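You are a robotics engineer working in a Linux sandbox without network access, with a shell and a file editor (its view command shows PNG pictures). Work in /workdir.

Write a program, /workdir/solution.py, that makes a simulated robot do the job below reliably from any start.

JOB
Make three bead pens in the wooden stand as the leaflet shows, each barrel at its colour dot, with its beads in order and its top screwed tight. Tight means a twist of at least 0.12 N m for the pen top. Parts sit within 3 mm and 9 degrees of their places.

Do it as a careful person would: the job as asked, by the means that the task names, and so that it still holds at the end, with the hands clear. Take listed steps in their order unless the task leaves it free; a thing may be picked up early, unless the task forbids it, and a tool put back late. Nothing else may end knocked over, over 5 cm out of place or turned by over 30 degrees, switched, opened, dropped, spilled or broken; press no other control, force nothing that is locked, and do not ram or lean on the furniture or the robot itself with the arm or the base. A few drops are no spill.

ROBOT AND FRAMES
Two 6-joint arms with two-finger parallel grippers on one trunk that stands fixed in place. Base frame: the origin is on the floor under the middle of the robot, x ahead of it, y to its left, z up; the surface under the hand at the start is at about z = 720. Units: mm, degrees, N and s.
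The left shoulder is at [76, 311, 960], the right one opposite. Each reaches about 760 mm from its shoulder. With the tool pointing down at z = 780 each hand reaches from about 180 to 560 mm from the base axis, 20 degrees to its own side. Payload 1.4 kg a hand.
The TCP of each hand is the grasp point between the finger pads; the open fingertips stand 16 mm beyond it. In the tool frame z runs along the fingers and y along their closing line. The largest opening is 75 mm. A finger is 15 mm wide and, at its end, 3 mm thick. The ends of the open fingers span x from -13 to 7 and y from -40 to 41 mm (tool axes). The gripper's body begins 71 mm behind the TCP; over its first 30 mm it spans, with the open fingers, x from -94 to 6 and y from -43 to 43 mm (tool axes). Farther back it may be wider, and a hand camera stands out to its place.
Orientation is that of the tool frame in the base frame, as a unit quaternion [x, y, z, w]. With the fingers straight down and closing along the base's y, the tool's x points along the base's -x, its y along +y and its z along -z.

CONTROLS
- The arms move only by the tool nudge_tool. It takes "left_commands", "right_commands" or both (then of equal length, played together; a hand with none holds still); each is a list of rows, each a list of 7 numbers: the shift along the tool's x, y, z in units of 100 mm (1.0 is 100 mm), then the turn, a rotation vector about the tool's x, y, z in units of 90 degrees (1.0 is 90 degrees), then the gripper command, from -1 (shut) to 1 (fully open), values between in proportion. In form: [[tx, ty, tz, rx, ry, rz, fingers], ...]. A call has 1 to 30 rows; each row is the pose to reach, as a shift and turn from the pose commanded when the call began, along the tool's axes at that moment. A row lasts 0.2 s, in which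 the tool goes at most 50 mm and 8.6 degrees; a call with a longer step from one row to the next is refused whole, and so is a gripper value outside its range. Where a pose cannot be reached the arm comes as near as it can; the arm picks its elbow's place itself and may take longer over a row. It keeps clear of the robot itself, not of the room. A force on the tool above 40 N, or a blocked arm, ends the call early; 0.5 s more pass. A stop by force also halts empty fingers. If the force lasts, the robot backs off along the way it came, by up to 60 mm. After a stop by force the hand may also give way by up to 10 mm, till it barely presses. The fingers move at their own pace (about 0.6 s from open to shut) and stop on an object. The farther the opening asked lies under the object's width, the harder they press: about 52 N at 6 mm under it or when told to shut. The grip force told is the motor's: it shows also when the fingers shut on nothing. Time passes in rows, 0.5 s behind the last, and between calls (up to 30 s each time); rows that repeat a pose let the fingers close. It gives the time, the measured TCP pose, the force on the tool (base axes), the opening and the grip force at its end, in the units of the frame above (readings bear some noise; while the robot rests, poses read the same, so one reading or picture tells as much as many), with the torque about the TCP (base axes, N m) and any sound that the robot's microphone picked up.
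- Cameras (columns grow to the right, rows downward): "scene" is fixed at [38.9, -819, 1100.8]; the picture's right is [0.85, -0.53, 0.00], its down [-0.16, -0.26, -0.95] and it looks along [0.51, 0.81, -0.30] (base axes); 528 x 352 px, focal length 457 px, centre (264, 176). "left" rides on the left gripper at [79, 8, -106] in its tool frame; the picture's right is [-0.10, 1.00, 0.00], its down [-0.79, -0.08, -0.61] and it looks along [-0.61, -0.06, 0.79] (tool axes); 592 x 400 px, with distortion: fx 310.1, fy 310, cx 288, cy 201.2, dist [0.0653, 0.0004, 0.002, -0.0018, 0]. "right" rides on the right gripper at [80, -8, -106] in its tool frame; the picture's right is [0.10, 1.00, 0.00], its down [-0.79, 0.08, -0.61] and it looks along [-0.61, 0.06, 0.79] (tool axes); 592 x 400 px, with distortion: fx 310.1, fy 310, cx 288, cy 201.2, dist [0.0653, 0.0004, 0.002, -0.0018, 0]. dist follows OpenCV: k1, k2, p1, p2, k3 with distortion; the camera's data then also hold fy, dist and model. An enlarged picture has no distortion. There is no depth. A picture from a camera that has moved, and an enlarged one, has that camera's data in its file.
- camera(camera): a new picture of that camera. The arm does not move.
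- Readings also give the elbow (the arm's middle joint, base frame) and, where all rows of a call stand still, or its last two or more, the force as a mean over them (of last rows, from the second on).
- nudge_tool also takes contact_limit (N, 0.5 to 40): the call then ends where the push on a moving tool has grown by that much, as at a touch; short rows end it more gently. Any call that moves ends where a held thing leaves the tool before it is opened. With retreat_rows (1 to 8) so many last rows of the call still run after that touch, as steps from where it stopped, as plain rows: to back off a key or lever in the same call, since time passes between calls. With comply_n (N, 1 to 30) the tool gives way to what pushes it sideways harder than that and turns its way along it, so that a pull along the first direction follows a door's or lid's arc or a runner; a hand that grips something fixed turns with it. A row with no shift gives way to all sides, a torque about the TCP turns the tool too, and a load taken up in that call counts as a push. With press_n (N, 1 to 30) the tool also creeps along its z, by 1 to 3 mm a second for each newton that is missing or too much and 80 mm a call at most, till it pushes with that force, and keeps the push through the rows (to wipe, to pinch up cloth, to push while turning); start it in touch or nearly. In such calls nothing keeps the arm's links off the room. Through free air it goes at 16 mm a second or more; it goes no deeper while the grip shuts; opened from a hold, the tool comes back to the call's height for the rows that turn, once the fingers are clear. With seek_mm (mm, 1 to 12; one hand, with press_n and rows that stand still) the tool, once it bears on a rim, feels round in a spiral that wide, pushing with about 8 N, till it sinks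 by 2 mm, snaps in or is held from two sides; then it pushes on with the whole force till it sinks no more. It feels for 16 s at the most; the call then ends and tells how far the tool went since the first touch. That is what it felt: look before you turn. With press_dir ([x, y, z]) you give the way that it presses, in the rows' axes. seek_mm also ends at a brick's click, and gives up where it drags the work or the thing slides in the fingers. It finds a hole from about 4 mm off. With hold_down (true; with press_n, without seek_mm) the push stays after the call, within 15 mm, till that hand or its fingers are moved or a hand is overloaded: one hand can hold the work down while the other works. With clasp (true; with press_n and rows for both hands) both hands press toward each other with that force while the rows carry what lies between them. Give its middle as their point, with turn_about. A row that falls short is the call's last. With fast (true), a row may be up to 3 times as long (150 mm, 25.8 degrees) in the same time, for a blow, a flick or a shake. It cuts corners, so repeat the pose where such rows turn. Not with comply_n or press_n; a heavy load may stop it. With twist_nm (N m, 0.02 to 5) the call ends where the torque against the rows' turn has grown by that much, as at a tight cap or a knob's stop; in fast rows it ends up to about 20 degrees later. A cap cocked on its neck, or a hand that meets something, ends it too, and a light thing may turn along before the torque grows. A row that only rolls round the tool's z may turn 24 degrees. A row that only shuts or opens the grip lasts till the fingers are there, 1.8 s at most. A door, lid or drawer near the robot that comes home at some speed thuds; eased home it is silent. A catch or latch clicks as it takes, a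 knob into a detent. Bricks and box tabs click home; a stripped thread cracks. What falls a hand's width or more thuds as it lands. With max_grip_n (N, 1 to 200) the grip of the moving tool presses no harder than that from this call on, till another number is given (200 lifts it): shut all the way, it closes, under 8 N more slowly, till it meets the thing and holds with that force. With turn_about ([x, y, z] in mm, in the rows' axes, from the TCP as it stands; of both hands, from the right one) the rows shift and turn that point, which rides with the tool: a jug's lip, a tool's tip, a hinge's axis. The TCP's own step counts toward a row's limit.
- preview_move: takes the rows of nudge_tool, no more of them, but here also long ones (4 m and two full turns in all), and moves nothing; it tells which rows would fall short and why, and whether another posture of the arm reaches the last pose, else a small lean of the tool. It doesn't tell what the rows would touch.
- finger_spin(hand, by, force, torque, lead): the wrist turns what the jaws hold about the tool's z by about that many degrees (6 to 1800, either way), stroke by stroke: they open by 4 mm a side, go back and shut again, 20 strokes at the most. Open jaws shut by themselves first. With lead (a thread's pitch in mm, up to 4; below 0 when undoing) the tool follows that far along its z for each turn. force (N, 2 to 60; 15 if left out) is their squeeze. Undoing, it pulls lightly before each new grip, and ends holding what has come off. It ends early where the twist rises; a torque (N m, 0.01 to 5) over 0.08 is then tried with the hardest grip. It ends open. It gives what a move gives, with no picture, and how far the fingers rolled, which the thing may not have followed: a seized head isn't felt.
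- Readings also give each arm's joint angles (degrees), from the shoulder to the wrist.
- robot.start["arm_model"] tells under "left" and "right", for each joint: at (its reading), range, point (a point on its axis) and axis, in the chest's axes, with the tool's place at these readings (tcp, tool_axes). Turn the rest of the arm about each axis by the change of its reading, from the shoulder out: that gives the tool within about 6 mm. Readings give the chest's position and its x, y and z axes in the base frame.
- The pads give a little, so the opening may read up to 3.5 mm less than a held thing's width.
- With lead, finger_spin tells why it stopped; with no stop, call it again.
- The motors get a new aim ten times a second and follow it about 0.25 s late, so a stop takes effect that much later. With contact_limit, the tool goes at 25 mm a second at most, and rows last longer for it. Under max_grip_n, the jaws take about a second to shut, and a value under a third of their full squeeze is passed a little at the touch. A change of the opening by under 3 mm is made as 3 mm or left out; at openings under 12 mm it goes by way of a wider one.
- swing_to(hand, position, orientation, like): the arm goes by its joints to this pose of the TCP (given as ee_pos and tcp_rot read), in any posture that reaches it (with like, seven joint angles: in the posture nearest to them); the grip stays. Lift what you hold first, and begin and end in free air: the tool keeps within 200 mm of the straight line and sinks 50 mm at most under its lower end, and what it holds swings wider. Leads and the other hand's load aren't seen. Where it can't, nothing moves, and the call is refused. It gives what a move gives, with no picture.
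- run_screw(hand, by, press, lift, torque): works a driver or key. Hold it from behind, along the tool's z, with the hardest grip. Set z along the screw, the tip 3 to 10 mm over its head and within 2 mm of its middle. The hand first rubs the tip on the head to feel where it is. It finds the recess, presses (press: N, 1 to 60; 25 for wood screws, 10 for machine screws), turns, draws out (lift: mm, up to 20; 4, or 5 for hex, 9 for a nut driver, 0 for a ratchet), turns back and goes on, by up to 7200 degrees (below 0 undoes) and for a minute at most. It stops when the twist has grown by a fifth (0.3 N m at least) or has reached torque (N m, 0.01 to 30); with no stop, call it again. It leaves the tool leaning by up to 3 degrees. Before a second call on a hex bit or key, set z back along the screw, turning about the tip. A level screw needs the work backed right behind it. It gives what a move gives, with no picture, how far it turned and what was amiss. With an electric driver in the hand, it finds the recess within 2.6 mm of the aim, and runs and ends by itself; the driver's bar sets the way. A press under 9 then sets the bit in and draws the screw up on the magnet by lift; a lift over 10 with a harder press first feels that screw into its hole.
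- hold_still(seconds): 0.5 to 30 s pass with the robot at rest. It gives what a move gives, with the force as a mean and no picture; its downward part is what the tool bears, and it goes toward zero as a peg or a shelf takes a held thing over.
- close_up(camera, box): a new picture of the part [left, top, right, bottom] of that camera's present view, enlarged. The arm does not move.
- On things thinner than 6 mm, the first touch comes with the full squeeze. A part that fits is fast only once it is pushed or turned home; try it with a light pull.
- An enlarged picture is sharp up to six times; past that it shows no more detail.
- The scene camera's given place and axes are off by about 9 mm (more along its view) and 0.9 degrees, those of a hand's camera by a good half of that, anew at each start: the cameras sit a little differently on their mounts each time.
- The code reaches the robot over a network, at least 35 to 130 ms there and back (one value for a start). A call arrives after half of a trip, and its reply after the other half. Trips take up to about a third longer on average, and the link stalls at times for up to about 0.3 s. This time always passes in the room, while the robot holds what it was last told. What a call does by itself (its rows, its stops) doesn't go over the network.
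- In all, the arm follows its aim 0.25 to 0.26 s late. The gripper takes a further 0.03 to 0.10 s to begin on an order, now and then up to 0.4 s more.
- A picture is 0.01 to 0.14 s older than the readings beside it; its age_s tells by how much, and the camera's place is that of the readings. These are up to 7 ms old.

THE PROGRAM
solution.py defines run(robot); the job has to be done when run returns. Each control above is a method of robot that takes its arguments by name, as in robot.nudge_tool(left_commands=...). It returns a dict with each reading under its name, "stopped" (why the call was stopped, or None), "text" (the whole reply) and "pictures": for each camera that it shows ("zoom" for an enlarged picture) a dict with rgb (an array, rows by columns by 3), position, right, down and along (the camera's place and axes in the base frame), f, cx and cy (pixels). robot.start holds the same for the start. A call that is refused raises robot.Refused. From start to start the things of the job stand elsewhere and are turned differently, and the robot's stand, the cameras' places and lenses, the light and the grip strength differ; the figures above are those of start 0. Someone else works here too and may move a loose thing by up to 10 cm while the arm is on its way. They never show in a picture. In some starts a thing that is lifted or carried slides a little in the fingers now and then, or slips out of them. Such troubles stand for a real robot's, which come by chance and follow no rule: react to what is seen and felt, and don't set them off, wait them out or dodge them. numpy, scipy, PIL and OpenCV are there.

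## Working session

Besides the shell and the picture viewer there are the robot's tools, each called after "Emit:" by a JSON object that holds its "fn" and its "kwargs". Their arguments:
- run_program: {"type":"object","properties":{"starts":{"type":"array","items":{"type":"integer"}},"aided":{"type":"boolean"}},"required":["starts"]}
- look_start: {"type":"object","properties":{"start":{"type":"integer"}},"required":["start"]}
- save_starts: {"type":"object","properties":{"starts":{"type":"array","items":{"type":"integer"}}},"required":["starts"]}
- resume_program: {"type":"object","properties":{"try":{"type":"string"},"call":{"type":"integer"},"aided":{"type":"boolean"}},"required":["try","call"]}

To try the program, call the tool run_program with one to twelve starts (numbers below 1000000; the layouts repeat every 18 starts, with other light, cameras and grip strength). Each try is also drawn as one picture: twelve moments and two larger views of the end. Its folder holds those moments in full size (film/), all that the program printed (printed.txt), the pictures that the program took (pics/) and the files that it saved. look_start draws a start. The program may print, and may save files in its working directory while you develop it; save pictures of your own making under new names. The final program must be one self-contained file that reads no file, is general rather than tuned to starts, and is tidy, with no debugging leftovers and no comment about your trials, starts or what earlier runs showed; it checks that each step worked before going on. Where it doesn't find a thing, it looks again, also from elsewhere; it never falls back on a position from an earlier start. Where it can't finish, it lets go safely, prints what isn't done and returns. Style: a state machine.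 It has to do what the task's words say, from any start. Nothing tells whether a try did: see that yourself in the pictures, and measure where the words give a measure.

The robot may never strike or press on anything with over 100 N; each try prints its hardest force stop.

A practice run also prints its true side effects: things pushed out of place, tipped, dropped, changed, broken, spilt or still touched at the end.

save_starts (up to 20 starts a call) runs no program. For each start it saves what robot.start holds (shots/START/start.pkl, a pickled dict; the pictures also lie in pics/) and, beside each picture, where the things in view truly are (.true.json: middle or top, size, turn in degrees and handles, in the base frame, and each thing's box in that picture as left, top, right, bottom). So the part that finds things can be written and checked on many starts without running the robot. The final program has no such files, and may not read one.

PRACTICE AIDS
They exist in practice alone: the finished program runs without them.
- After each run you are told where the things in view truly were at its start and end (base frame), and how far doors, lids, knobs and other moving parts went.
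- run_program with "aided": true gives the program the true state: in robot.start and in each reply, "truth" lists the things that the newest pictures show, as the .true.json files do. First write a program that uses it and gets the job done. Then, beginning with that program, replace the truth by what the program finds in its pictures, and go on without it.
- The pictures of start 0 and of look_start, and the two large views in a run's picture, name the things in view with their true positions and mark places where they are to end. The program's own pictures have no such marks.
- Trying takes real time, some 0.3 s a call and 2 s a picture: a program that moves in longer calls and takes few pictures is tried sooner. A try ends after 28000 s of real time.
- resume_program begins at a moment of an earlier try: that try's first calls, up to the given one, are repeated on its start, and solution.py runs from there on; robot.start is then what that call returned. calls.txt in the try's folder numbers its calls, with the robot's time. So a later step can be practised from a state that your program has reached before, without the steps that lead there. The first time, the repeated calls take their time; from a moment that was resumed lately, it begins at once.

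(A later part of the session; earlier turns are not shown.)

```bash
cd /workdir; cat src/20_view.py src/30_find.py src/40_calibrate.py
```

```text
# ---------------------------------------------------------------- pictures

class View:
    """A picture of a hand camera, placed in the room by that arm's present calibration."""

    def __init__(self, arm, q, picture):
        self.arm, self.q = arm, q
        self.rgb = np.asarray(picture["rgb"])
        self.f = picture["f"]
        self.centre = np.array([picture["cx"], picture["cy"]]) - 0.5
        self.size = np.array(self.rgb.shape[1::-1])
        self.place()

    def place(self):
        self.at, self.axes = self.arm.camera_pose(self.q)

    def project(self, points):
        local = (points - self.at) @ self.axes
        return self.centre + self.f * local[..., :2] / np.maximum(local[..., 2:], 1.0)

    def ray(self, pixels):
        flat = (np.asarray(pixels, float) - self.centre) / self.f
        return unit(np.concatenate([flat, np.ones_like(flat[..., :1])], -1) @ self.axes.T)

    def on_level(self, pixels, z):
        ray = self.ray(pixels)
        return self.at + ray * ((z - self.at[2]) / np.minimum(ray[..., 2:], -1e-3))

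    def scale(self, point):
        """Pixels per mm at a point."""
        return self.f / np.maximum((point - self.at) @ self.axes[:, 2], 1.0)

    def shows(self, points, margin=0.0):
        """Whether points lie in the picture, with a margin in mm."""
        pixels, border = self.project(points), margin * self.scale(points)[..., None]
        return np.all((pixels >= border) & (pixels <= self.size - 1 - border), axis=-1)

    def warp(self, corner, across, down, shape):
        """The picture on a flat grid of the room, in units of the mat's colour."""
        lens = np.array([[self.f, 0, self.centre[0]], [0, self.f, self.centre[1]], [0, 0, 1]])
        grid = lens @ self.axes.T @ np.c_[across, down, corner - self.at]
        middle = corner + across * shape[0] / 2 + down * shape[1] / 2
        shrink = self.scale(middle) * np.linalg.norm(across)
        rgb = self.rgb.astype(np.float32)
        if shrink > 1.3:
            rgb = cv2.GaussianBlur(rgb, (0, 0), 0.4 * shrink)
        flat = cv2.warpPerspective(rgb, grid, tuple(int(n) for n in shape),
                                   flags=cv2.INTER_LINEAR | cv2.WARP_INVERSE_MAP, borderMode=cv2.BORDER_REPLICATE)
        return flat / np.float32(self.arm.white)


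class Plan:
    """A view laid onto a level plane of the room."""

    def __init__(self, view, z, detail, bounds=BENCH):
        self.view, self.detail = view, detail
        corners = view.on_level(np.array([[0, 0], [1, 0], [0, 1], [1, 1]]) * (view.size - 1), z)[:, :2]
        low, high = np.clip(corners.min(0), *bounds), np.clip(corners.max(0), *bounds)
        self.corner = np.r_[low, z]
        shape = np.maximum((high - low) * detail, 8)
        self.image = view.warp(self.corner, np.array([1, 0, 0]) / detail, np.array([0, 1, 0]) / detail, shape)

    def points(self, columns, rows):
        return self.corner + np.stack([columns, rows, np.zeros_like(rows)], -1) / self.detail

    def peaks(self, score, least, apart, margin):
        """The places of the score's peaks, the highest first."""
        size = 2 * int(apart * self.detail) + 1
        rows, columns = np.nonzero((score > least) & (score >= cv2.dilate(score, np.ones((size, size)))))
        order = np.argsort(-score[rows, columns])
        points = self.points(columns[order], rows[order])
        return points[self.view.shows(points, margin)]


class Patch:
    """The part of a view round a point, seen square on, upright and at a fixed scale.

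    Places in it are given in mm to the right of and above that point.
    """

    def __init__(self, view, point, half=(20.0, 20.0), detail=4.0):
        self.view, self.point, self.detail = view, point, detail
        self.distance = np.linalg.norm(point - view.at)
        self.along = (point - view.at) / self.distance
        self.right = unit(np.cross(self.along, UP))
        self.up = np.cross(self.right, self.along)
        self.middle = np.rint(np.array(half) * detail)
        self.image = view.warp(self.room(self.middle * [-1, 1] / detail), self.right / detail,
                               -self.up / detail, 2 * self.middle + 1)

    def room(self, places):
        return self.point + places[..., :1] * self.right + places[..., 1:] * self.up

    def flat(self, points):
        out = points - self.view.at
        return np.stack([out @ self.right, out @ self.up], -1) * (self.distance / (out @ self.along))[..., None]

    def pixel(self, places):
        return self.view.project(self.room(places))

    def sample(self, places, image=None):
        image = self.image if image is None else image
        grid = np.float32(self.middle + places * [1, -1] * self.detail).reshape(1, -1, 2)
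        values = cv2.remap(image, grid, None, cv2.INTER_LINEAR, borderMode=cv2.BORDER_REPLICATE)
        return values.reshape(places.shape[:-1] + image.shape[2:])

    def blurred(self, mm):
        return cv2.GaussianBlur(self.image, (0, 0), mm * self.detail)

    def shifted(self, image, places, reach):
        """For each place the square of the image round it."""
        span = int(reach * self.detail)
        padded = np.pad(image, [(span, span)] * 2 + [(0, 0)] * (image.ndim - 2), mode="edge")
        at = np.clip(np.rint(self.middle + places * [1, -1] * self.detail), 0, 2 * self.middle).astype(int)
        return np.array([padded[row:row + 2 * span + 1, column:column + 2 * span + 1] for column, row in at])

    def summit(self, score):
        """The shift at which a square of scores is highest, and that score."""
        at, best = summit(score)
        return (at - len(score) // 2) * [1, -1] / self.detail, best

    @cached_property
    def slopes(self):
        """The structure tensor of the colours (right-right, right-up, up-up)."""
        down, across = np.gradient(self.blurred(1 / self.detail) * self.detail, axis=(0, 1))
        return np.stack([(across * across).mean(-1), -(across * down).mean(-1), (down * down).mean(-1)], -1)

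    def match(self, places, normals, reach, faint=0.04):
        """The shift at which an outline lies best on the edges, and the share of it that does."""
        xx, xy, yy = np.moveaxis(self.shifted(self.slopes, places, reach), -1, 0)
        nx, ny = np.float32(normals).T[:, :, None, None]
        square = nx * nx * xx + 2 * nx * ny * xy + ny * ny * yy
        strength = np.sqrt(xx + yy)
        straight = np.clip(3 * square / (xx + yy + 1e-9) - 2, 0, 1)
        return self.summit((straight * strength / (strength + faint)).mean(0))


def summit(score):
    """Column and row of the highest score, between the pixels, and that score."""
    row, column = np.unravel_index(score.argmax(), score.shape)
    near = np.pad(score, 1, mode="reflect")[row:row + 3, column:column + 3]
    fine = [(a - c) / min(2 * (a - 2 * b + c), -1e-9) for a, b, c in (near[1], near[:, 1])]
    return np.array([column, row]) + fine, score[row, column]


def rim(places, count=56):
    """Evenly spaced points on the convex outline of places, and their outward normals."""
    hull = cv2.convexHull(np.float32(places))[:, 0].astype(float)
    hull = np.vstack([hull, hull[:1]])
    run = np.r_[0, np.cumsum(np.linalg.norm(np.diff(hull, axis=0), axis=1))]

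    def walk(lead):
        stops = (np.arange(count) + lead) % count * run[-1] / count
        return np.c_[np.interp(stops, run, hull[:, 0]), np.interp(stops, run, hull[:, 1])]

    return walk(0), unit(walk(0.4) - walk(-0.4)) @ np.array([[0, -1], [1, 0]])

# ---------------------------------------------------------------- finding things in a view

@dataclass
class Seen:
    """A thing in a view: anchor is the point of it that shows at pixel."""
    kind: str
    view: View
    pixel: np.ndarray
    anchor: np.ndarray
    score: float
    axis: np.ndarray = None


def mat_colour(views):
    pixels = np.vstack([view.rgb[::4, ::4].reshape(-1, 3) for view in views]).astype(float)
    plain = (pixels.min(1) > 0.72 * pixels.max(1)) & (pixels.max(1) > 70)
    return np.median(pixels[plain], 0)


def colour_gap(colours, reference):
    """How unlike two colours are, with little weight on their brightness."""
    gap = np.log(colours + 0.15) - np.log(np.asarray(reference) + 0.15)
    shade = gap.mean(-1, keepdims=True)
    return np.linalg.norm(gap - 0.72 * shade, axis=-1)


def likeness(colours, reference):
    """1 where the hue and depth of a colour are the reference's, 0 for greys and other hues."""
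    tint, wanted = (np.log(c + 0.15) - np.log(c + 0.15).mean(-1, keepdims=True)
                    for c in (colours, np.float32(reference)))
    share = tint @ wanted / (wanted @ wanted)
    stray = np.linalg.norm(tint - share[..., None] * wanted, axis=-1) / np.linalg.norm(wanted)
    return np.clip(share - 0.8 * stray, 0, 0.7) / 0.7


def dark_spots(view, z, radius, least):
    """Places on a level where a dark disc of this radius has a brighter ring all round it."""
    plan = Plan(view, z, 4 / radius)
    light = np.log(cv2.GaussianBlur(plan.image.max(-1), (0, 0), 1.5) + 0.06)
    ring = np.zeros((15, 15), np.uint8)
    cv2.circle(ring, (7, 7), 7, 1)
    return plan.peaks(cv2.erode(light, ring) - light, least, 2 * radius, 1.8 * radius)


def lumps(view):
    """Places on the mat where something small and compact shows."""
    plan = Plan(view, MAT_Z + 7, 1.5)
    down, across = np.gradient(cv2.GaussianBlur(plan.image, (0, 0), 0.8), axis=(0, 1))
    xx, xy, yy = (cv2.GaussianBlur((a * b).mean(-1), (0, 0), 7) for a, b in
                  ((across, across), (across, down), (down, down)))
    return plan.peaks(np.sqrt(np.abs((xx + yy) / 2 - np.hypot((xx - yy) / 2, xy))), 0.008, 8, 6)


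def hole_in(patch, mouth, radius, reach):
    """Where a dark upright hole near mouth shows in the patch, and how much darker than its rim it is."""
    def ring(size):
        return patch.flat(mouth + circle(size * radius, count=20))

    light = patch.blurred(radius / 8).max(-1)
    inner, outer = (patch.shifted(np.sqrt(light), ring(size), reach).mean(0) for size in (0.75, 1.3))
    shift, _ = patch.summit(outer - inner)
    dark, bright = (patch.sample(ring(size) + shift, light) + 0.06 for size in (0.5, 1.7))
    return patch.flat(mouth) + shift, np.log(np.quantile(bright, 0.1) / np.median(dark))


def fit_outline(patch, centre, shape, reach, axes=np.eye(3)):
    """The shift, the score and the facing at which a part's outline fits best."""
    facings = np.arange(0, 60, 10) if shape is FACETED else [0]
    return max((patch.match(*rim(patch.flat(centre + shape.hull(facing) @ axes.T)), reach) + (facing,)
                for facing in facings), key=lambda fit: fit[1])


def body_colour(patch, place, radius):
    return np.median(patch.sample(place + np.vstack([circle(k * radius)[:, :2] for k in (0.4, 0.6, 0.8)])), 0)


def upright_bead(view, mouth):
    """The bead whose hole shows near mouth, or None."""
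    patch = Patch(view, mouth, (20, 22))
    place, depth = hole_in(patch, mouth, BORE, 1.5)
    if depth < 0.5:
        return None
    pixel, best = patch.pixel(place), None
    colour = body_colour(patch, place + patch.flat(mouth - 5 * UP), 6.5)
    for kind, (shape, reference) in KINDS.items():
        gap = colour_gap(colour, reference)
        if gap < 0.45 and shape is not CAP:
            anchor = view.on_level(pixel, MAT_Z + shape.height / 2 + shape.mouth)
            score = fit_outline(patch, anchor - shape.mouth * UP, shape, 0.75)[1] - 0.35 * gap
            if best is None or score > best.score:
                best = Seen(kind, view, pixel, anchor, score, UP)
    return best if best and best.score > 0.3 and view.shows(best.anchor - 4 * UP, 6) else None


def upright_beads(view):
    beads = (upright_bead(view, mouth) for mouth in dark_spots(view, MAT_Z + 12, BORE, 0.25)[:25])
    return [bead for bead in beads if bead]


def top_near(view, centre, reach):
    """A pen top, upright or lying, by its outline and its mirroring skin; or None."""
    patch = Patch(view, centre, (14 + reach, 15 + reach))
    shift, score, _ = fit_outline(patch, centre, CAP, reach)
    skin = patch.sample(shift + np.vstack([circle(r)[:, :2] for r in (1.5, 3, 4.5)]))
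    light = skin.mean(-1)
    if score < 0.27 or light.std() < 0.14 * light.mean() or colour_gap(np.median(skin, 0), KINDS["top"][1]) > 0.32:
        return None
    axis = UP
    for lying in level(np.arange(0, 180, 15)):
        fit = fit_outline(patch, centre, CAP, reach, frame(lying))
        if fit[1] > score + 0.02 * (axis is UP):
            (shift, score, _), axis = fit, lying
    pixel = patch.pixel(shift)
    if score < 0.38 or not view.shows(patch.room(shift), 8):
        return None
    return Seen("top", view, pixel, view.on_level(pixel, centre[2]), score, axis)


def likest(colour, kinds, most):
    """The kind that has this colour, or None."""
    gap, kind = min((colour_gap(colour, KINDS[kind][1]), kind) for kind in kinds)
    return kind if gap < most else None


def sockets(view):
    """The holes of the stand, each named after the colour of its dot."""
    found = []
    for mouth in dark_spots(view, STAND_TOP_Z - 1, SOCKET_RADIUS, 0.6)[:8]:
        patch = Patch(view, mouth, (30, 45))
        place, depth = hole_in(patch, mouth, SOCKET_RADIUS, 2.5)
        wood = patch.sample(place + patch.flat(mouth + circle(13.0)))
        if depth < 0.7 or np.quantile(colour_gap(wood, (1.0, 0.72, 0.42)), 0.8) > 0.3:
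            continue
        pixel = patch.pixel(place)
        anchor = view.on_level(pixel, STAND_TOP_Z - 1)
        dot = anchor + DOT_FROM_SOCKET + np.linspace(-14, 14, 15)[:, None] * UP
        colours = patch.sample(patch.flat(dot))
        colour = np.median(colours[np.argsort(colours[:, 2] / colours.sum(1))[-5:]], 0)
        kind = likest(colour * 0.9 / colour.max(), LEAFLET, 0.5)
        if kind and view.shows(dot[7], 5):
            found.append(Seen(kind + " socket", view, pixel, anchor, depth))
    return found


def barrel_near(view, kind, neck, reach):
    """An upright barrel, measured at its neck, where its colour ends under the collar; or None."""
    patch = Patch(view, neck - 12 * UP, (12 + reach, 26 + reach))
    ahead = unit(patch.along * [1, 1, 0])
    outward = np.vstack([np.repeat([patch.right, -patch.right], 10, 0),
                         level(heading(-ahead) + np.linspace(-55, 55, 10))])
    heights = np.r_[np.tile(np.linspace(-30, -2, 10), 2), np.zeros(10)]
    places = patch.flat(neck + BARREL_RADIUS * outward + heights[:, None] * UP)
    normals = np.vstack([np.repeat([[1, 0], [-1, 0]], 10, 0), np.tile([0, 1], (10, 1))])
    like = likeness(patch.blurred(0.15), KINDS[kind][1])
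    inner, outer = (patch.shifted(like, places + k * normals, reach) for k in (-0.9, 0.9))
    shift, step = patch.summit((inner - outer).mean(0))
    body = patch.sample(patch.flat(neck - np.arange(8, 32, 3)[:, None] * UP) + shift, like)
    if step < 0.25 or np.median(body) < 0.5 or not view.shows(neck, 8):
        return None
    pixel = patch.pixel(patch.flat(neck) + shift)
    return Seen(kind + " barrel", view, pixel, view.on_level(pixel, neck[2]), step)


def barrels_near(view, neck):
    """The upright barrels that have their necks level with this one and within 150 mm of it."""
    plan = Plan(view, neck[2], 1.0, neck[:2] + [[-150], [150]])
    levels = [view.warp(plan.corner - down * UP, *np.eye(3)[:2], plan.image.shape[1::-1])
              for down in (-12, 6, 14, 22, 30, 38)]
    found = []
    for kind in LEAFLET:
        like = [likeness(image, KINDS[kind][1]) for image in levels]
        score = cv2.GaussianBlur(np.min(like[1:], 0) - like[0], (0, 0), 1.5)
        barrels = [barrel_near(view, kind, point, 8) for point in plan.peaks(score, 0.3, 20, 8)[:3]]
        found += sorted(filter(None, barrels), key=lambda seen: seen.score)[-1:]
    return found


def fingertip(view, side, width):
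    """One fingertip against a light ground; its anchor is in the tool's frame."""
    detail = 6
    tip = FINGERTIP * [1, side, 1] + [0, side * width / 2, 0]
    p, rot = view.arm.true_pose(view.q)
    corner, outward, back = p + rot @ (tip + [0, -20 * side, 26]), side * rot[:, 1] / detail, -rot[:, 2] / detail
    light = view.warp(corner, outward, back, (40 * detail, 52 * detail)).max(-1)
    ground = cv2.dilate(cv2.GaussianBlur(light, (0, 0), 2), np.ones((15, 15)))
    dark = np.clip((0.85 - light / np.maximum(ground, 0.5)) / 0.55, 0, 1)
    _, labels = cv2.connectedComponents(np.uint8(dark > 0.5))
    dark *= cv2.dilate(np.uint8(np.isin(labels, labels[-1]) & (labels > 0)), np.ones((7, 7)))
    y, z = np.meshgrid(np.arange(-30, 31) / detail, np.arange(-24, 31) / detail)
    wedge = np.clip(0.5 + 2.5 * np.minimum.reduce([z, 1.4 + 0.28 * z - y, 1.4 + 0.12 * z + y]), 0, 1)
    misfit = cv2.matchTemplate(dark, np.float32(wedge), cv2.TM_SQDIFF) / wedge.sum()
    (column, row), score = summit(-misfit)
    if score < -0.25:
        return None
    return Seen("tip", view, view.project(corner + (column + 30) * outward + (row + 24) * back), tip, 1 + score)

# ---------------------------------------------------------------- calibration

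@dataclass(eq=False)
class Mark:
    """A point that stands still in the room, at a height known to within leeway."""
    at: np.ndarray
    leeway: float
    z: float = field(init=False)

    def __post_init__(self):
        self.at, self.z = np.array(self.at), self.at[2]


class Calibration:
    """Fits the errors of both arms and the places of marks to all that the cameras saw."""

    def __init__(self, arms):
        self.arms = arms
        self.sightings = []
        self.spans = []

    def add(self, seen, mark=None, noise=0.4):
        """Notes a sighting of a mark or, without one, of a point of the camera's own hand."""
        view = seen.view
        slope = (seen.pixel - view.centre) / view.f
        self.sightings.append((view.arm, view.q, slope, mark, seen.anchor, noise))

    def solve(self, rounds=4):
        marks = list(dict.fromkeys(s[3] for s in self.sightings if s[3] is not None))
        count = len(Arm.USUAL_ERRORS)
        first = count * len(self.arms)
        prior = np.r_[np.tile(Arm.USUAL_ERRORS, len(self.arms)), np.ravel([(*m.at[:2], m.z) for m in marks])]
        spread = np.r_[np.tile(Arm.ERROR_SPREAD, len(self.arms)), np.ravel([(100, 100, m.leeway) for m in marks])]
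        x = np.r_[np.ravel([arm.errors for arm in self.arms]), np.ravel([m.at for m in marks])]
        for _ in range(rounds):
            firmness = 1 / (spread ** 2 + (prior - x) ** 2 / 6)
            normal, pull = np.diag(firmness), (prior - x) * firmness
            self.misses = []
            for k, arm in enumerate(self.arms):
                own = [s for s in self.sightings if s[0] is arm]
                if own:
                    columns = np.array([first + 3 * marks.index(s[3]) if s[3] else -1 for s in own])
                    miss, jac = self.linearise(arm, own, x, slice(k * count, (k + 1) * count), columns)
                    weight = np.repeat(1 / (1 + (miss ** 2).sum(1) / 4), 2)
                    normal += jac.T @ (jac * weight[:, None])
                    pull -= jac.T @ (miss.ravel() * weight)
                    self.misses.append(miss)
            for a, b, length in self.spans:
                i, j = (first + 3 * marks.index(mark) for mark in (a, b))
                between, row = x[j:j + 3] - x[i:i + 3], np.zeros(len(x))
                row[i:i + 3], row[j:j + 3] = -unit(between), unit(between)
                normal += np.outer(row, row) / 0.1 ** 2
                pull += row * (length - np.linalg.norm(between)) / 0.1 ** 2
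            x = x + np.linalg.solve(normal, pull)
        for k, arm in enumerate(self.arms):
            arm.errors = x[k * count:(k + 1) * count]
        for mark, at in zip(marks, x[first:].reshape(-1, 3)):
            mark.at = at

    @staticmethod
    def linearise(arm, sightings, x, errors, columns):
        """The misses of one arm's sightings, in units of their noise, and how they change with x."""
        _, q, slopes, _, anchors, noise = (np.array(column) for column in zip(*sightings))
        fixed = columns >= 0
        spots = x[columns[:, None] + np.arange(3)]

        def misses(values, shift=0.0):
            p, rot = arm.true_pose(q, values)
            at, axes = arm.camera_pose(q, values)
            points = np.where(fixed[:, None], spots + shift, p + np.einsum("nij,nj->ni", rot, anchors))
            local = np.einsum("ni,nij->nj", points - at, axes)
            return (local[:, :2] - slopes * local[:, 2:]) / (noise * np.sqrt(1 + (slopes ** 2).sum(1)))[:, None]

        miss = misses(x[errors])
        jac = np.zeros(miss.shape + x.shape)
        for k, step in enumerate(np.eye(len(x[errors])) * 1e-3):
            jac[:, :, errors.start + k] = (misses(x[errors] + step) - miss) * 1e3
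        for k, step in enumerate(np.eye(3)):
            jac[fixed, :, columns[fixed] + k] = (misses(x[errors], step) - miss)[fixed]
        return miss, jac.reshape(-1, len(x))
```

```bash
cd /workdir; cat src/50_room.py src/55_grips.py src/60_survey.py
```

```text
# ---------------------------------------------------------------- the room and ways through it

@dataclass(eq=False)
class Part:
    """A loose bead, top or barrel. Its mark lies rise above its middle; axis is None while unknown."""
    kind: str
    mark: Mark
    rise: float = 0.0
    axis: np.ndarray = None
    facing: float = 0.0

    @property
    def centre(self):
        return self.mark.at - self.rise * UP

    @property
    def shape(self):
        return KINDS[self.kind][0]

    @property
    def upright(self):
        return self.axis is not None and self.axis[2] > 0.98


@dataclass(eq=False)
class Pen:
    """A place in the stand and what has been built there."""
    colour: str
    socket: Mark
    seated: bool = False
    layers: int = 0
    tight: bool = False

    @property
    def neck(self):
        return self.socket.at * [1, 1, 0] + (SOCKET_FLOOR_Z + BARREL_LENGTH - COLLAR) * UP

    @property
    def tip(self):
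        return self.neck + (COLLAR + ROD_LENGTH) * UP


def finger_points(opening):
    """Points on the skin of both fingers, in the tool's frame."""
    points = []
    for z, thickness in ((16, 3), (12, 4), (7, 5.5), (1, 7), (-6, 9), (-14, 13), (-26, 19), (-42, 26), (-60, 28)):
        for x in np.linspace(6, z - 20, 3 + (16 - z) // 14):
            points += [(x, side * (opening / 2 + y), z) for side in (-1, 1) for y in (0, thickness)]
    return np.array(points)


def hand_balls():
    """Balls (x, y, z, radius) that fill the gripper's body, its motor and its camera."""
    body = [(x, y, -86, 17) for x in (-8, -32, -56, -80) for y in (-30, 0, 30)]
    motor = [(-44, 0, z, 36) for z in (-125, -160)]
    bracket = [(x, 0, z, 12) for x, z in ((10, -150), (35, -143), (60, -135))]
    camera = [(89 + x, y, -119 + z, 8) for x, z in ((-1, 14), (14, 1), (1, -14), (-14, -1)) for y in (-18, 0, 18)]
    return np.array(body + motor + bracket + camera, float)


def body(arm, q, opening, load=()):
    """Centres and radii of balls that stand for an arm at joint angles q, with what it carries."""
    p, rot, _, joints = arm.chain.links(q + arm.bend(q))
    fingers = finger_points(opening)
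    balls = np.vstack([np.c_[fingers, np.zeros(len(fingers))], hand_balls(), *load])
    share = np.linspace(0, 1, 5)[:, None]
    links = [joints[..., None, k, :] * (1 - share) + joints[..., None, k + 1, :] * share for k in (2, 3)]
    centres = np.concatenate([p[..., None, :] + balls[:, :3] @ rot.swapaxes(-1, -2), *links], -2)
    return centres, np.r_[balls[:, 3], np.full(10, 45.0)]


def box_distance(points, low, high):
    out = np.maximum(low - points, points - high)
    return np.linalg.norm(np.maximum(out, 0), axis=-1) + np.minimum(out.max(-1), 0)


class Room:
    """What is known to stand where, and which poses and paths keep clear of it."""

    def __init__(self, arms):
        self.arms = arms
        self.pens, self.parts, self.barrels = [], [], []
        self.origin, self.axes = np.array([520.0, 0.0, 0.0]), np.eye(3)

    def other(self, arm):
        return self.arms[arm is self.arms[0]]

    def align(self):
        """Takes the board's place from the sockets."""
        at = np.array(sorted((pen.socket.at for pen in self.pens), key=lambda p: p[1]))
        self.origin, self.axes = at.mean(0) * [1, 1, 0], turn(UP, heading(at[-1] - at[0]) - 90)

    def on_board(self, points):
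        return self.origin + np.asarray(points, float) @ self.axes.T

    def local(self, points):
        return (points - self.origin) @ self.axes

    def off_mat(self, points):
        """How far points are outside the mat's edge; below zero within."""
        return box_distance(self.local(points)[..., :2], *MAT[:, :2])

    def floor(self, points):
        return np.where(self.off_mat(points) < 0, MAT_Z, TABLE_Z)

    def gaps(self, points, ignore=()):
        """The distance of points from the nearest thing on the table."""
        posts = [(part.centre, 0, 9.5) for part in self.parts if part not in ignore]
        for barrel in self.barrels:
            if barrel not in ignore:
                posts += [(barrel.mark.at - 75 * UP, 75, 5), (barrel.mark.at, COLLAR + ROD_LENGTH, 2)]
        for pen in self.pens:
            if pen.seated and pen not in ignore:
                posts += [(pen.neck - 50 * UP, 50, 5), (pen.neck + 10 * UP, 54, 9.5 if pen.layers else 2)]
        local = self.local(points)
        gaps = box_distance(points, *PEDESTAL)
        for low, high in FIXTURES:
            gaps = np.minimum(gaps, box_distance(local, low, high))
        for foot, height, radius in posts:
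            gaps = np.minimum(gaps, box_distance(points, foot, foot + height * UP) - radius)
        return gaps

    def clearance(self, arm, q, opening, ignore=(), load=(), hands_gap=20.0):
        """How far an arm at q keeps from everything; fingertips count as 6 mm off the mat when on it."""
        centres, radii = body(arm, q, opening, load)
        local = self.local(centres)
        floor = np.minimum(box_distance(local, *MAT), box_distance(local, *TABLE)) + 6 * (radii == 0)
        other = self.other(arm)
        their_centres, their_radii = body(other, other.q, other.width)
        hands = np.min([cKDTree(their_centres[their_radii == r]).query(centres, distance_upper_bound=150)[0] - r
                        for r in np.unique(their_radii)], 0) - hands_gap
        return (np.minimum.reduce([self.gaps(centres, ignore), floor, hands]) - radii).min(-1)

    @staticmethod
    def postures(arm, p, rot):
        """Joint angles for tool poses, and a cost that is endless out of reach and grows near limits."""
        q, miss = arm.joints_for(p, rot)
        limits = arm.chain.limits + np.outer(np.arange(6) == 2, [16, -18])
        room = np.minimum(q - limits[:, 0], limits[:, 1] - q).min(-1)
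        return q, np.where((miss < 0.5) & (room > 4), np.maximum(1 - room / 24, 0) ** 2 * 3, np.inf)

    def way_to(self, arm, p, yaw, tilt, ignore=(), load=(), hands_gap=20.0):
        """A joint path to a pose: the lowest that keeps clear, or else the one that keeps clearest."""
        here, axes = arm.pose()
        ends = [(here, *yaw_and_tilt(axes)), (p, yaw, tilt)]
        best = None
        for height, back in [(0, 0)] + list(itertools.product((810, 870, 930, 980), (0, 50, 110))):
            stops = []
            for at, its_yaw, its_tilt in ends:
                if at[2] < height - 10:
                    top = at * [1, 1, 0] + height * UP - back * unit((at - arm.chain.base) * [1, 1, 0])
                    stops.append((top, its_yaw, its_tilt))
            if height and not stops:
                continue
            path, miss = arm.route(stops + ends[1:])
            if miss.max() > 1 or path[:, 2].max() > 160:
                continue
            whole = np.vstack([arm.q, path])
            gaps = self.clearance(arm, whole, max(arm.width, arm.opening), ignore, load, hands_gap)
            steps = np.linalg.norm(np.diff(arm.chain.pose(whole)[0], axis=0), axis=1)
            gone = np.r_[0, np.cumsum(steps)]
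            need = np.minimum(28, np.minimum(gaps[0] + 0.2 * gone, gaps[-1] + 0.2 * (gone[-1] - gone)) - 4)
            spare = (gaps - need).min()
            if spare >= 0:
                return path
            if gaps[1:-1].min(initial=99) > 4 and (best is None or spare > best[0]):
                best = spare, path
        if best is None:
            raise Trouble("no clear way for the %s arm" % arm.side)
        return best[1]

    def viewpoints(self, arm, target, yaw, tilt, distance, ignore=(), sway=(40, 20, 70)):
        """Tool poses (position, yaw, tilt) that show the target, those nearest to the wish first."""
        steps = np.array(list(itertools.product(*(np.linspace(-1, 1, n) for n in (9, 7, 5)))))
        yaws, tilts, distances = (steps * sway + [yaw, tilt, distance]).T
        rot = attitude(yaws, tilts)
        eye = target - distances[:, None] * (rot @ arm.mount_axes @ unit(np.array([0, -0.33, 1])))
        p = eye - rot @ arm.mount_at
        q, cost = self.postures(arm, p, rot)
        cost = cost + (steps ** 2) @ [3, 1.5, 1]
        for k in np.argsort(cost)[:np.isfinite(cost).sum()]:
            sight = target + np.linspace(25, distances[k], 40)[:, None] * unit(eye[k] - target)
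            if self.gaps(sight, ignore).min() > 4 and self.clearance(arm, q[k], arm.opening) > 25:
                yield p[k], yaws[k], tilts[k]

@dataclass
class Grip:
    """A way to take a part: the tool's pose on it."""
    arm: Arm
    p: np.ndarray
    yaw: float
    tilt: float
    cost: float

    @property
    def rot(self):
        return attitude(self.yaw, self.tilt)


def jaws_for(shape):
    return shape.width + 10


def pinch_poses(room, centre, shape, yaws, tilts):
    """Where the TCP goes to pinch a part low down, and by how much the mat's edge keeps it higher."""
    rot = attitude(yaws, tilts)
    lift = 2.5 if shape is CAP else 0.4 if shape is FLAT else 1.0
    corner = centre - (7.2 - 0.155 * np.abs(tilts))[:, None] * level(yaws)
    corner[:, 2] = centre[2] - shape.height / 2 + lift
    p = corner - rot @ (FINGERTIP * [1, 0, 1])
    tips = p[:, None] + finger_points(jaws_for(shape))[:36] @ rot.swapaxes(-1, -2)
    floor = np.where(room.off_mat(tips) < 2, MAT_Z, TABLE_Z)
    raised = np.maximum((floor + 0.4 - tips[..., 2]).max(1), 0)
    return p + raised[:, None] * UP, raised


def grips(room, arm, part, tilts, yaws=None):
    """The ways in which an arm can take a part, with their costs."""
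    azimuth = heading(part.centre - arm.chain.base)
    if yaws is None and part.shape is FACETED:
        yaws = (part.facing + 30 + np.add.outer(np.arange(0, 360, 60), [-9, 0, 9])).ravel()
    elif yaws is None:
        yaws = azimuth + np.arange(-90, 91, 10)
    yaws, tilts = (grid.ravel() for grid in np.meshgrid(yaws, tilts))
    swing = np.abs(wrap(yaws - azimuth))
    p, raised = pinch_poses(room, part.centre, part.shape, yaws, tilts)
    q, cost = room.postures(arm, np.array([p, p + 50 * UP]), attitude(yaws, tilts))
    cost = cost.mean(0) + (swing / 50) ** 2 + np.where(raised < 5, raised / 1.5, np.inf)
    usable = np.flatnonzero(np.isfinite(cost))
    if len(usable) == 0:
        return []
    gaps = room.clearance(arm, q[0, usable], jaws_for(part.shape), [part], hands_gap=-np.inf)
    return [Grip(arm, p[k], yaws[k], tilts[k], cost[k] + max(6 - gap, 0) ** 2 / 3)
            for k, gap in zip(usable, gaps) if gap > 0]


def threading_yaws(room, arm, pen, tilts):
    """For each tilt the best heading of an arm at a pen's rod, and its cost."""
    swings = np.arange(-30, 31, 10)
    yaws = heading(pen.tip - arm.chain.base) + swings
    rot = attitude(*np.meshgrid(yaws, tilts))
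    p = pen.tip + np.array([30, -8])[:, None, None, None] * UP - rot @ [2, 0, 12]
    cost = room.postures(arm, p, rot)[1].max(0) + (swings / 25) ** 2
    return {tilt: (yaws[row.argmin()], row.min()) for tilt, row in zip(tilts, cost)}

# ---------------------------------------------------------------- looking round

class Scout:
    """Moves the cameras about, and keeps the room and the calibration up with what they show."""

    def __init__(self, robot):
        self.arms = [Arm(robot, side) for side in ("left", "right")]
        self.room = Room(self.arms)
        self.calibration = Calibration(self.arms)
        self.tips = []

    # ---- moving

    def travel(self, arm, p, yaw, tilt, **care):
        for _ in range(2):
            if arm.follow(self.room.way_to(arm, p, yaw, tilt, **care)):
                return
        raise Trouble("the %s arm did not get through" % arm.side)

    def park(self, arm):
        self.travel(arm, np.array([255.0, 410.0 * arm.sign, 960.0]), 20.0 * arm.sign, 5.0)

    def face(self, arm, target, yaw, tilt, distance, **wishes):
        """Brings an arm's camera to bear on a target; tells whether it could."""
        for pose in itertools.islice(self.room.viewpoints(arm, target, yaw, tilt, distance, **wishes), 3):
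            try:
                self.travel(arm, *pose)
                return True
            except Trouble:
                continue
        return False

    def azimuth(self, arm, point):
        return heading(point - arm.chain.base)

    # ---- the first survey

    def measure_fingers(self, arm):
        """Notes where the open fingertips show, until they have been seen well twice."""
        if sum(seen.view.arm is arm for seen in self.tips) < 4:
            view = arm.look(2.4, at=arm.locate(FINGERTIP * [1, 0, 1]))
            pair = [fingertip(view, side, arm.width) for side in (-1, 1)]
            if all(pair):
                self.tips += pair

    def find_stand(self):
        """Sets the board's rough place from the first sockets that a wide picture shows."""
        views, found = [], []
        for x, y, tilt in ((290, 200, 8), (350, 150, 20), (240, 150, 0), (380, 300, 20)):
            for arm in self.arms:
                arm.opening = FULL_OPENING
                at = np.array([x, y * arm.sign, 960.0])
                self.travel(arm, at, -20.0 * arm.sign, tilt)
                views.append(arm.look())
                arm.white = mat_colour([view for view in views if view.arm is arm])
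                self.measure_fingers(arm)
                found += sockets(views[-1])
            if len(found) >= 2:
                break
        else:
            raise Trouble("the stand is not to be seen")
        offsets = {colour + " socket": (1 - k) * SOCKET_PITCH for k, colour in enumerate(LEAFLET)}
        self.room.origin = np.median([seen.anchor * [1, 1, 0] - [0, offsets[seen.kind], 0] for seen in found], 0)
        return views

    def sweep(self, arm):
        """Pictures of an arm's half of the board, in postures like those of its work."""
        views = []
        for x, y, swing, tilt, distance in ((-155, 330, 0, 0, 280), (10, 320, -15, 15, 260), (0, 90, 15, 20, 270),
                                            (-150, 100, 25, 0, 280), (-15, 0, -15, 35, 240)):
            target = self.room.on_board([x, y * arm.sign, STAND_TOP_Z + 5])
            if self.face(arm, target, self.azimuth(arm, target) + swing * arm.sign, tilt, distance):
                views += [arm.look()] + [arm.look(2.4, centre=np.array([column, 0])) for column in (172, 412)]
                self.measure_fingers(arm)
        return views

    def survey(self):
        views = self.find_stand()
        for arm in self.arms:
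            self.park(self.room.other(arm))
            views += self.sweep(arm)
            arm.white = mat_colour([view for view in views if view.arm is arm and view.f < 400])
        self.calibrate(views)
        self.list_barrels(views)
        return views

    def calibrate(self, views):
        """Calibrates on the things that are one of a kind, then on all sockets and upright beads."""
        seen = [one for view in views for one in sockets(view) + upright_beads(view)]
        single = [one for one in seen if sum(one.kind in layers for layers in LEAFLET.values()) < 2]
        for chosen, apart, leeway in ((single, np.inf, 2.0), (seen, 7.0, 0.3)):
            self.calibration = Calibration(self.arms)
            for one in self.tips:
                self.calibration.add(one, noise=0.12)
            groups = self.group(chosen, apart)
            marks = [self.mark(group, leeway) for group in groups]
            self.room.pens = []
            for colour in LEAFLET:
                own = [mark for mark, group in zip(marks, groups) if group[0].kind == colour + " socket"]
                if not own:
                    raise Trouble("the %s dot is not to be seen" % colour)
                self.room.pens.append(Pen(colour, own[0]))
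            row = sorted((pen.socket for pen in self.room.pens), key=lambda mark: mark.at[1])
            self.calibration.spans = [(a, b, SOCKET_PITCH) for a, b in zip(row, row[1:])]
            self.calibration.solve(12)
            self.room.align()
            for view in views:
                view.place()
        self.room.parts = [Part(group[0].kind, mark, KINDS[group[0].kind][0].mouth, UP)
                           for mark, group in zip(marks, groups) if group[0].kind in KINDS]

    def resting(self, seen):
        """Where the anchor of something seen is, given that it rests on the mat or on the table."""
        at = seen.view.on_level(seen.pixel, seen.anchor[2])
        if seen.kind in KINDS and self.room.off_mat(at) > 2:
            return seen.view.on_level(seen.pixel, seen.anchor[2] - MAT_Z + TABLE_Z)
        return at

    def group(self, seen, apart):
        """Sorts sightings into groups that show the same thing, the best seen first."""
        groups = []
        for one in sorted(seen, key=lambda one: -one.score):
            for group in groups:
                if group[0].kind == one.kind and np.linalg.norm(self.resting(group[0]) - self.resting(one)) < apart:
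                    group.append(one)
                    break
            else:
                groups.append([one])
        return sorted(groups, key=lambda group: -sum(one.score for one in group))

    def mark(self, group, leeway):
        """A new mark for a group of sightings, which go into the calibration."""
        at = np.median([self.resting(one) for one in group], 0)
        at[2] = self.resting(group[0])[2]
        mark = Mark(at, 4.0 if group[0].kind in KINDS and abs(self.room.off_mat(at)) < 9 else leeway)
        for one in group:
            self.calibration.add(one, mark, 0.3 + 0.3 / one.view.scale(at))
        return mark

    def list_barrels(self, views):
        neck = self.room.on_board(RACK + (BARREL_LENGTH - COLLAR) * UP)
        seen = [one for view in views if view.shows(neck, -60) for one in barrels_near(view, neck)]
        self.room.barrels = []
        for colour in LEAFLET:
            for group in self.group([one for one in seen if one.kind == colour + " barrel"], 7.0)[:1]:
                self.room.barrels.append(Part(colour, self.mark(group, 1.5), axis=UP))
        self.calibration.solve(2)
```

```bash
cd /workdir; for f in dev/hooks.py dev/calls.py dev/t_barrel0.py dev/t_bead.py dev/r1.py dev/data.py dev/sheet.py mont.py; do echo "## $f"; cat $f; done; ls runs
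```

```text
## dev/hooks.py

import pickle,time,os,io
np.set_printoptions(precision=2,suppress=True,linewidth=160)
VIEWS=[]; CALLS=[]; TAG=['']; ARMS={}
_vi=View.__init__
def _vinit(self,arm,q,picture):
    _vi(self,arm,q,picture)
    VIEWS.append(dict(side=arm.side,q=q.copy(),errors=arm.errors.copy(),white=arm.white.copy(),width=arm.width,pic={k:v for k,v in picture.items() if k!='rgb'},t=arm.reply['time_s'],tag=TAG[0],call=COUNT[0]))
View.__init__=_vinit
COUNT=[0]
_rd=Arm.read
def _read(self,reply):
    _rd(self,reply); p,rot=self.pose()
    if CALLS: CALLS[-1].update(side=self.side,p=p,yt=np.array(yaw_and_tilt(rot)),q=self.q.copy(),aim=self.aim.copy(),aimp=self.true_pose(self.aim)[0],force=self.force,torque=np.array(reply[self.side+'_ft_torque']),w=self.width,sq=self.squeeze)
Arm.read=_read
class Proxy:
    def __init__(s,robot): s._r=robot; s.start=robot.start; s.Refused=robot.Refused
    def __getattr__(s,name):
        f=getattr(s._r,name)
        def g(**k):
            COUNT[0]+=1
            fr=sys._getframe(1); st=[]
            while fr and len(st)<5: st.append(fr.f_code.co_name); fr=fr.f_back
            e=dict(n=COUNT[0],name=name,tag=TAG[0],stack='<'.join(st),rows=len(k.get('left_commands',k.get('right_commands',[])))); CALLS.append(e)
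            r=f(**k)
            e.update(t=r.get('time_s'),stopped=r.get('stopped'),notes=[l for l in r['text'].split('\n') if not l.startswith(('left_','right_','time_s','chest'))][:4] if name not in('close_up','camera') else [],truth=r.get('truth'))
            return r
        return g
import sys
def save_log(robot,**more):
    pickle.dump(dict(views=VIEWS,calls=CALLS,start=START[0],**more),open('log.pkl','wb'))
START=[None]
def wrap_robot(robot):
    START[0]=robot.start; return Proxy(robot)
def _names(): return {id(v):k for k,v in globals().items() if isinstance(v,(type,Shape)) and getattr(v,'__module__','')==View.__module__}
def snap(obj,label=''):
    names=_names()
    class P(pickle.Pickler):
        def persistent_id(s,o):
            if isinstance(o,Proxy): return 'robot'
            if isinstance(o,np.ndarray) and o.ndim==3 and o.dtype==np.uint8: return 'none'
            return names.get(id(o))
    with open('snap_%d.pkl'%COUNT[0],'wb') as f: P(f,4).dump((obj,COUNT[0],START[0]))
    if label: print('snap',COUNT[0],label)
def unsnap(robot,path):
    class U(pickle.Unpickler):
        def persistent_load(s,k): return robot if k=='robot' else None if k=='none' else globals()[k]
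    obj,COUNT[0],START[0]=U(open(path,'rb')).load(); return obj
def show(arm,tag=''):
    p,rot=arm.pose(); r=arm.reply
    print(tag,r['time_s'],arm.side[0],p,np.array(yaw_and_tilt(rot)),'F',arm.force,'w',arm.width,arm.squeeze,r['stopped'] or '')
def tell(robot,name,near,tag=''):
    for cam in ('left','right','scene'):
        T=robot.camera(camera=cam).get('truth') or []
        c=[t for t in T if name in t['name'] and np.linalg.norm(np.array(t['centre'])-near)<35]
        if c: break
    print('  truth',tag,[(t['name'],t['centre'],t['tilt'],t['yaw']) for t in c])
## dev/calls.py
import sys,pickle,numpy as np
np.set_printoptions(precision=1,suppress=True,linewidth=200)
L=pickle.load(open('/workdir/runs/%s/log.pkl'%sys.argv[1],'rb'))
a,b=int(sys.argv[2]),int(sys.argv[3])
for c in L['calls']:
    if a<=c['n']<=b:
        print(c['n'],c.get('t'),c['name'][:5],c['rows'],c['stack'].replace('play<','')[:34],*([c['side'][0],c['p'],c['yt'],'aim',c['aimp']-c['p'],'F',c['force'],'w',c['w']] if 'p' in c else []),c.get('stopped') or '',[n[:110] for n in c.get('notes',[])] or '')
## dev/t_barrel0.py
def put_barrel(s,robot,pen,verbose=True):
    room=s.room; arm=s.arms[1]; other=s.arms[0]
    barrel=[b for b in room.barrels if b.kind==pen.colour][0]
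    drop=15.
    best=None
    for tilt in (45,50,55,60):
        for swing in (0,-10,10,-20,20):
            at=barrel.mark.at-drop*UP; yaw=s.azimuth(arm,at)*0.5+swing; to=pen.neck-drop*UP; yaw2=s.azimuth(arm,to)
            q,c=room.postures(arm,np.array([at,at+50*UP,to,to+45*UP]),attitude(np.array([yaw,yaw,yaw2,yaw2]),tilt))
            if np.isfinite(c).all():
                gap=room.clearance(arm,q[:1],30,(barrel,))[0]; gap2=room.clearance(arm,q[2:3],30,(barrel,))[0]
                cost=c.sum()+max(0,15-gap)+max(0,12-gap2)+abs(swing)/20+abs(tilt-50)/10
                if best is None or cost<best[0]: best=(cost,tilt,yaw,yaw2,gap,gap2)
    _,tilt,yaw,yaw2,g1,g2=best
    rot=attitude(yaw,tilt); arm.opening=32
    at=barrel.mark.at-drop*UP
    s.travel(arm,at-40*level(yaw)+15*UP,yaw,tilt)
    TAG[0]='pre'; v=arm.look(3,at=barrel.mark.at-10*UP)
    seen=barrel_near(v,barrel.kind,barrel.mark.at,6)
    if seen: s.calibration.add(seen,barrel.mark,0.3); s.calibration.solve(2)
    at=barrel.mark.at-drop*UP
    arm.go((at,yaw,tilt),pace=8); ok=arm.settle(at,rot,across=1.0,along=2)
    p,R=arm.pose(); neck=R.T@(barrel.mark.at-p); up=R.T@UP
    arm.grip(0)
    room.barrels.remove(barrel)
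    arm.go((p+50*UP,yaw,tilt),pace=6)
    load=[np.r_[neck+k*up,5] for k in range(-75,64,10)]
    rot=attitude(yaw2,tilt); foot=neck-77*up
    rot=frame(rot@up).T@rot
    goal=pen.socket.at+7*UP
    s.travel(arm,goal+15*UP-rot@foot,*yaw_and_tilt(rot),load=load)
    arm.go((goal-rot@foot,*yaw_and_tilt(rot)),pace=6)
    ok=arm.settle(goal,rot,foot,across=0.7,along=2)
    arm.go((goal-39*UP-rot@foot,*yaw_and_tilt(rot)),pace=4)
    arm.grip(30); p,R=arm.pose()
    arm.go((p-45*level(yaw2)+15*UP,yaw2,tilt),pace=10); pen.seated=True
## dev/t_bead.py
def facing_of(view,part):
    patch=Patch(view,part.centre)
    return fit_outline(patch,part.centre,part.shape,2.0)[2]
def pick(s,robot,part,pen,tilts=(20,25,30,35,40)):
    room=s.room
    def plan():
        best=None
        for arm in s.arms:
            ty=threading_yaws(room,arm,pen,tilts)
            for g in grips(room,arm,part,tilts):
                c=g.cost+ty[g.tilt][1]+((g.tilt-30)/12)**2
                if np.isfinite(c) and (best is None or c<best[0]): best=(c,g,ty[g.tilt][0])
        return best
    for attempt in range(2):
        best=plan()
        if best is None: print('no plan',part.kind); return None
        c,g,yaw2=best; arm=g.arm
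        if attempt==0: s.park(room.other(arm))
        arm.opening=jaws_for(part.shape)
        s.travel(arm,g.p+50*UP,g.yaw,g.tilt)
        TAG[0]='pre '+part.kind; v=arm.look(3.5,at=part.centre)
        if part.kind=='top': seen=top_near(v,part.centre,6)
        else: seen=min((b for b in upright_beads(v) if b.kind==part.kind),key=lambda b:np.linalg.norm(b.anchor-part.mark.at),default=None)
        print(part.kind,arm.side,'cost %.1f'%c,g.yaw.round(),g.tilt,'seen',seen and (round(seen.score,2),s.resting(seen)-part.mark.at))
        if seen: s.calibration.add(seen,part.mark,0.15); s.calibration.solve(2); v.place()
        if part.shape is not FACETED: break
        part.facing=facing_of(v,part)
        if abs(wrap(g.yaw-part.facing-30,60))<12: break
    p=pinch_poses(room,part.centre,part.shape,np.array([g.yaw]),np.array([g.tilt]))[0][0]
    arm.go((p+8*UP,g.yaw,g.tilt),pace=12); arm.go((p+1.5*UP,g.yaw,g.tilt),pace=3)
    t=arm.reply['time_s']; ok=arm.settle(p,g.rot,across=1.0,along=0.8)
    P,R=arm.pose(); hold=R.T@(part.centre-P); up=R.T@UP
    arm.grip(0); P2,R2=arm.pose(); print('   settle',ok,'%.0fs'%(arm.reply['time_s']-t),'hold',hold,'moved',P2-P,'w',arm.width)
    room.parts.remove(part)
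    arm.go((P2+10*UP,g.yaw,g.tilt),pace=4); arm.go((P2+45*UP,g.yaw,g.tilt),pace=12)
    return arm,hold*[1,0,1],up,yaw2,g.tilt
def thread(s,robot,part,pen,arm,hold,up,yaw,tilt,release=True):
    room=s.room; other=room.other(arm); h=part.shape.height/2
    rot=attitude(yaw,tilt); goal=pen.tip+(h+4)*UP
    s.travel(arm,goal+20*UP-rot@hold,yaw,tilt,load=[np.r_[hold,9]])
    arm.go((goal-rot@hold,yaw,tilt),pace=5)
    okf=s.face(other,pen.tip,yaw+95*arm.sign,42,300,ignore=[pen])
    t=arm.reply['time_s']; ok=arm.settle(goal,rot,hold,across=0.5,along=1.5); print('   over',ok,'%.0fs'%(arm.reply['time_s']-t),'w',arm.width,'yaw',round(yaw),'obs',okf,np.array(yaw_and_tilt(other.pose()[1])))
    TAG[0]='own '+part.kind; arm.look(4,at=pen.tip); VIEWS[-1].update(hold=hold,up=up,tip=pen.tip)
    TAG[0]='obs '+part.kind; other.look(6,at=pen.tip-8*UP); VIEWS[-1].update(held=arm.locate(hold),tip=pen.tip,rot=arm.pose()[1])
    tell(robot,'top' if part.kind=='top' else 'bead',goal,'over')
    for z in ((-8,-12) if part.kind=='top' else (-9,-19)):
        arm.go((goal+z*UP-rot@hold,yaw,tilt),pace=3); print('   down',z,arm.locate(hold)-goal,arm.force)
    TAG[0]='own2 '+part.kind; arm.look(4,at=pen.tip); TAG[0]='obs2 '+part.kind; other.look(6,at=pen.tip-8*UP)
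    if not release: return
    arm.grip(30); p,R=arm.pose()
    arm.go((p+30*UP-10*level(yaw),yaw,tilt),pace=10); pen.layers+=1
    TAG[0]='after '+part.kind; other.look(5,at=pen.tip-30*UP)
    tell(robot,'top' if part.kind=='top' else 'bead',pen.tip-40*UP,'after')
## dev/r1.py
def run(robot):
    robot=wrap_robot(robot); s=Scout(robot)
    try:
        s.survey(); del VIEWS[:]; snap(s,'surveyed')
        for pen in s.room.pens: 
            put_barrel(s,robot,pen); tell(robot,'barrel',pen.neck)
        snap(s,'barrels')
    finally:
        save_log(robot)
## dev/data.py
import sys,pickle,glob,json,os
import numpy as np
from PIL import Image
sys.path.insert(0,'/workdir')
def build(extra=()):
    src=''.join(open(f).read() for f in sorted(glob.glob('/workdir/src/[0-8]*.py'))+list(extra))
    open('/tmp/S_%d.py'%os.getpid(),'w').write(src)
    import importlib.util
    sp=importlib.util.spec_from_file_location('S','/tmp/S_%d.py'%os.getpid()); m=importlib.util.module_from_spec(sp); sys.modules['S']=m; sp.loader.exec_module(m)
    return m
class Fake:
    class Refused(Exception): pass
    def __init__(s,start): s.start=start
def truth(n):
    out={}
    for f in glob.glob('/workdir/shots/%d/pics/*.true.json'%(n%18)):
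        for t in json.load(open(f))['things']:
            out[(t['name'],tuple(t['centre']))]=t
    return list(out.values())
def load(S,folder,own=False):
    L=pickle.load(open(folder+'/log.pkl','rb'))
    robot=Fake(L['start'])
    arms={h:S.Arm(robot,h) for h in ('left','right')}
    files=sorted(glob.glob(folder+'/pics/*_zoom.png'),key=lambda f:int(os.path.basename(f).split('_')[0]))
    views=[]
    for f,v in zip(files[-len(L['views']):],L['views']):
        pic=dict(v['pic'],rgb=np.array(Image.open(f).convert('RGB')))
        if own: arms[v['side']].errors=v['errors']
        w=S.View(arms[v['side']],v['q'],pic); w.tag=v['tag']; w.file=f; w.width=v['width']; w.meta=v
        views.append(w)
    return L,arms,views
def calibrated(S,n):
    L,arms,views=load(S,'/workdir/runs/011_start%d'%n)
    for h in arms: arms[h].white=S.mat_colour([v for v in views if v.arm.side==h and v.tag=='wide'])
    seen=[]; tips=[]
    for v in views:
        if v.tag=='tips': tips+=[S.fingertip(v,s,v.width) for s in (-1,1)]
        else: seen+=S.sockets(v)+(S.upright_beads(v))
    for gate in (1000,8):
        cal=S.Calibration(list(arms.values()))
        for s in tips:
            if s: cal.add(s,None,0.1)
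        marks=[]
        for s in seen:
            if gate>100 and s.kind in('white','gold'): continue
            s.view.place(); s.anchor=s.view.on_level(s.pixel,s.anchor[2])
            near=[m for k,m in marks if k==s.kind and np.linalg.norm(m.at-s.anchor)<gate]
            if not near: marks.append((s.kind,S.Mark(s.anchor,0.3))); near=[marks[-1][1]]
            cal.add(s,near[0],0.4 if s.view.tag=='tile' else 0.6)
        cal.solve(12)
    for v in views: v.place()
    return arms,views,marks,cal
## dev/sheet.py
import numpy as np, cv2
from PIL import Image
def sheet(items,out='/tmp/m.png',cols=20,size=84,crop=24):
    rows=(len(items)+cols-1)//cols
    W=np.zeros((rows*size,cols*size,3),np.uint8)
    for k,(img,txt) in enumerate(items):
        if img.dtype!=np.uint8: img=np.clip(img*190,0,255).astype(np.uint8)
        if crop: img=img[crop:-crop,crop:-crop]
        im=cv2.resize(img,(size,size),interpolation=cv2.INTER_AREA).copy()
        for i,t in enumerate(txt.split('\n')): cv2.putText(im,t,(1,9+10*i),cv2.FONT_HERSHEY_PLAIN,0.75,(0,0,200),1)
        W[k//cols*size:(k//cols+1)*size,k%cols*size:(k%cols+1)*size]=im
    Image.fromarray(W).save(out)
## mont.py
import sys
from PIL import Image, ImageDraw
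def mont(files,out,cols=3,scale=1.0,label=True):
    ims=[Image.open(f).convert('RGB') for f in files]
    ims=[i.resize((int(i.width*scale),int(i.height*scale)),Image.LANCZOS) if scale!=1 else i for i in ims]
    w=max(i.width for i in ims);h=max(i.height for i in ims)
    rows=(len(ims)+cols-1)//cols
    W=Image.new('RGB',(w*cols,h*rows))
    d=ImageDraw.Draw(W)
    for k,i in enumerate(ims):
        W.paste(i,(k%cols*w,k//cols*h))
        if label: d.text((k%cols*w+2,k//cols*h+2),files[k].split('/')[-1][:-4],fill=(255,0,0))
    W.save(out)
if __name__=='__main__':
    mont(sys.argv[4:],sys.argv[1],int(sys.argv[2]),float(sys.argv[3]))
002_start1
003_start0
004_start0
005_start0
006_start0
007_start0
008_start0
008_start8
009_start0
009_start1
009_start4
009_start8
010_start0
010_start1
010_start2
011_start0
011_start13
011_start15
011_start16
011_start17
011_start2
011_start3
011_start5
011_start9
012_start15
012_start3
012_start6
013_start3
014_start3
015_start3
016_start3
```

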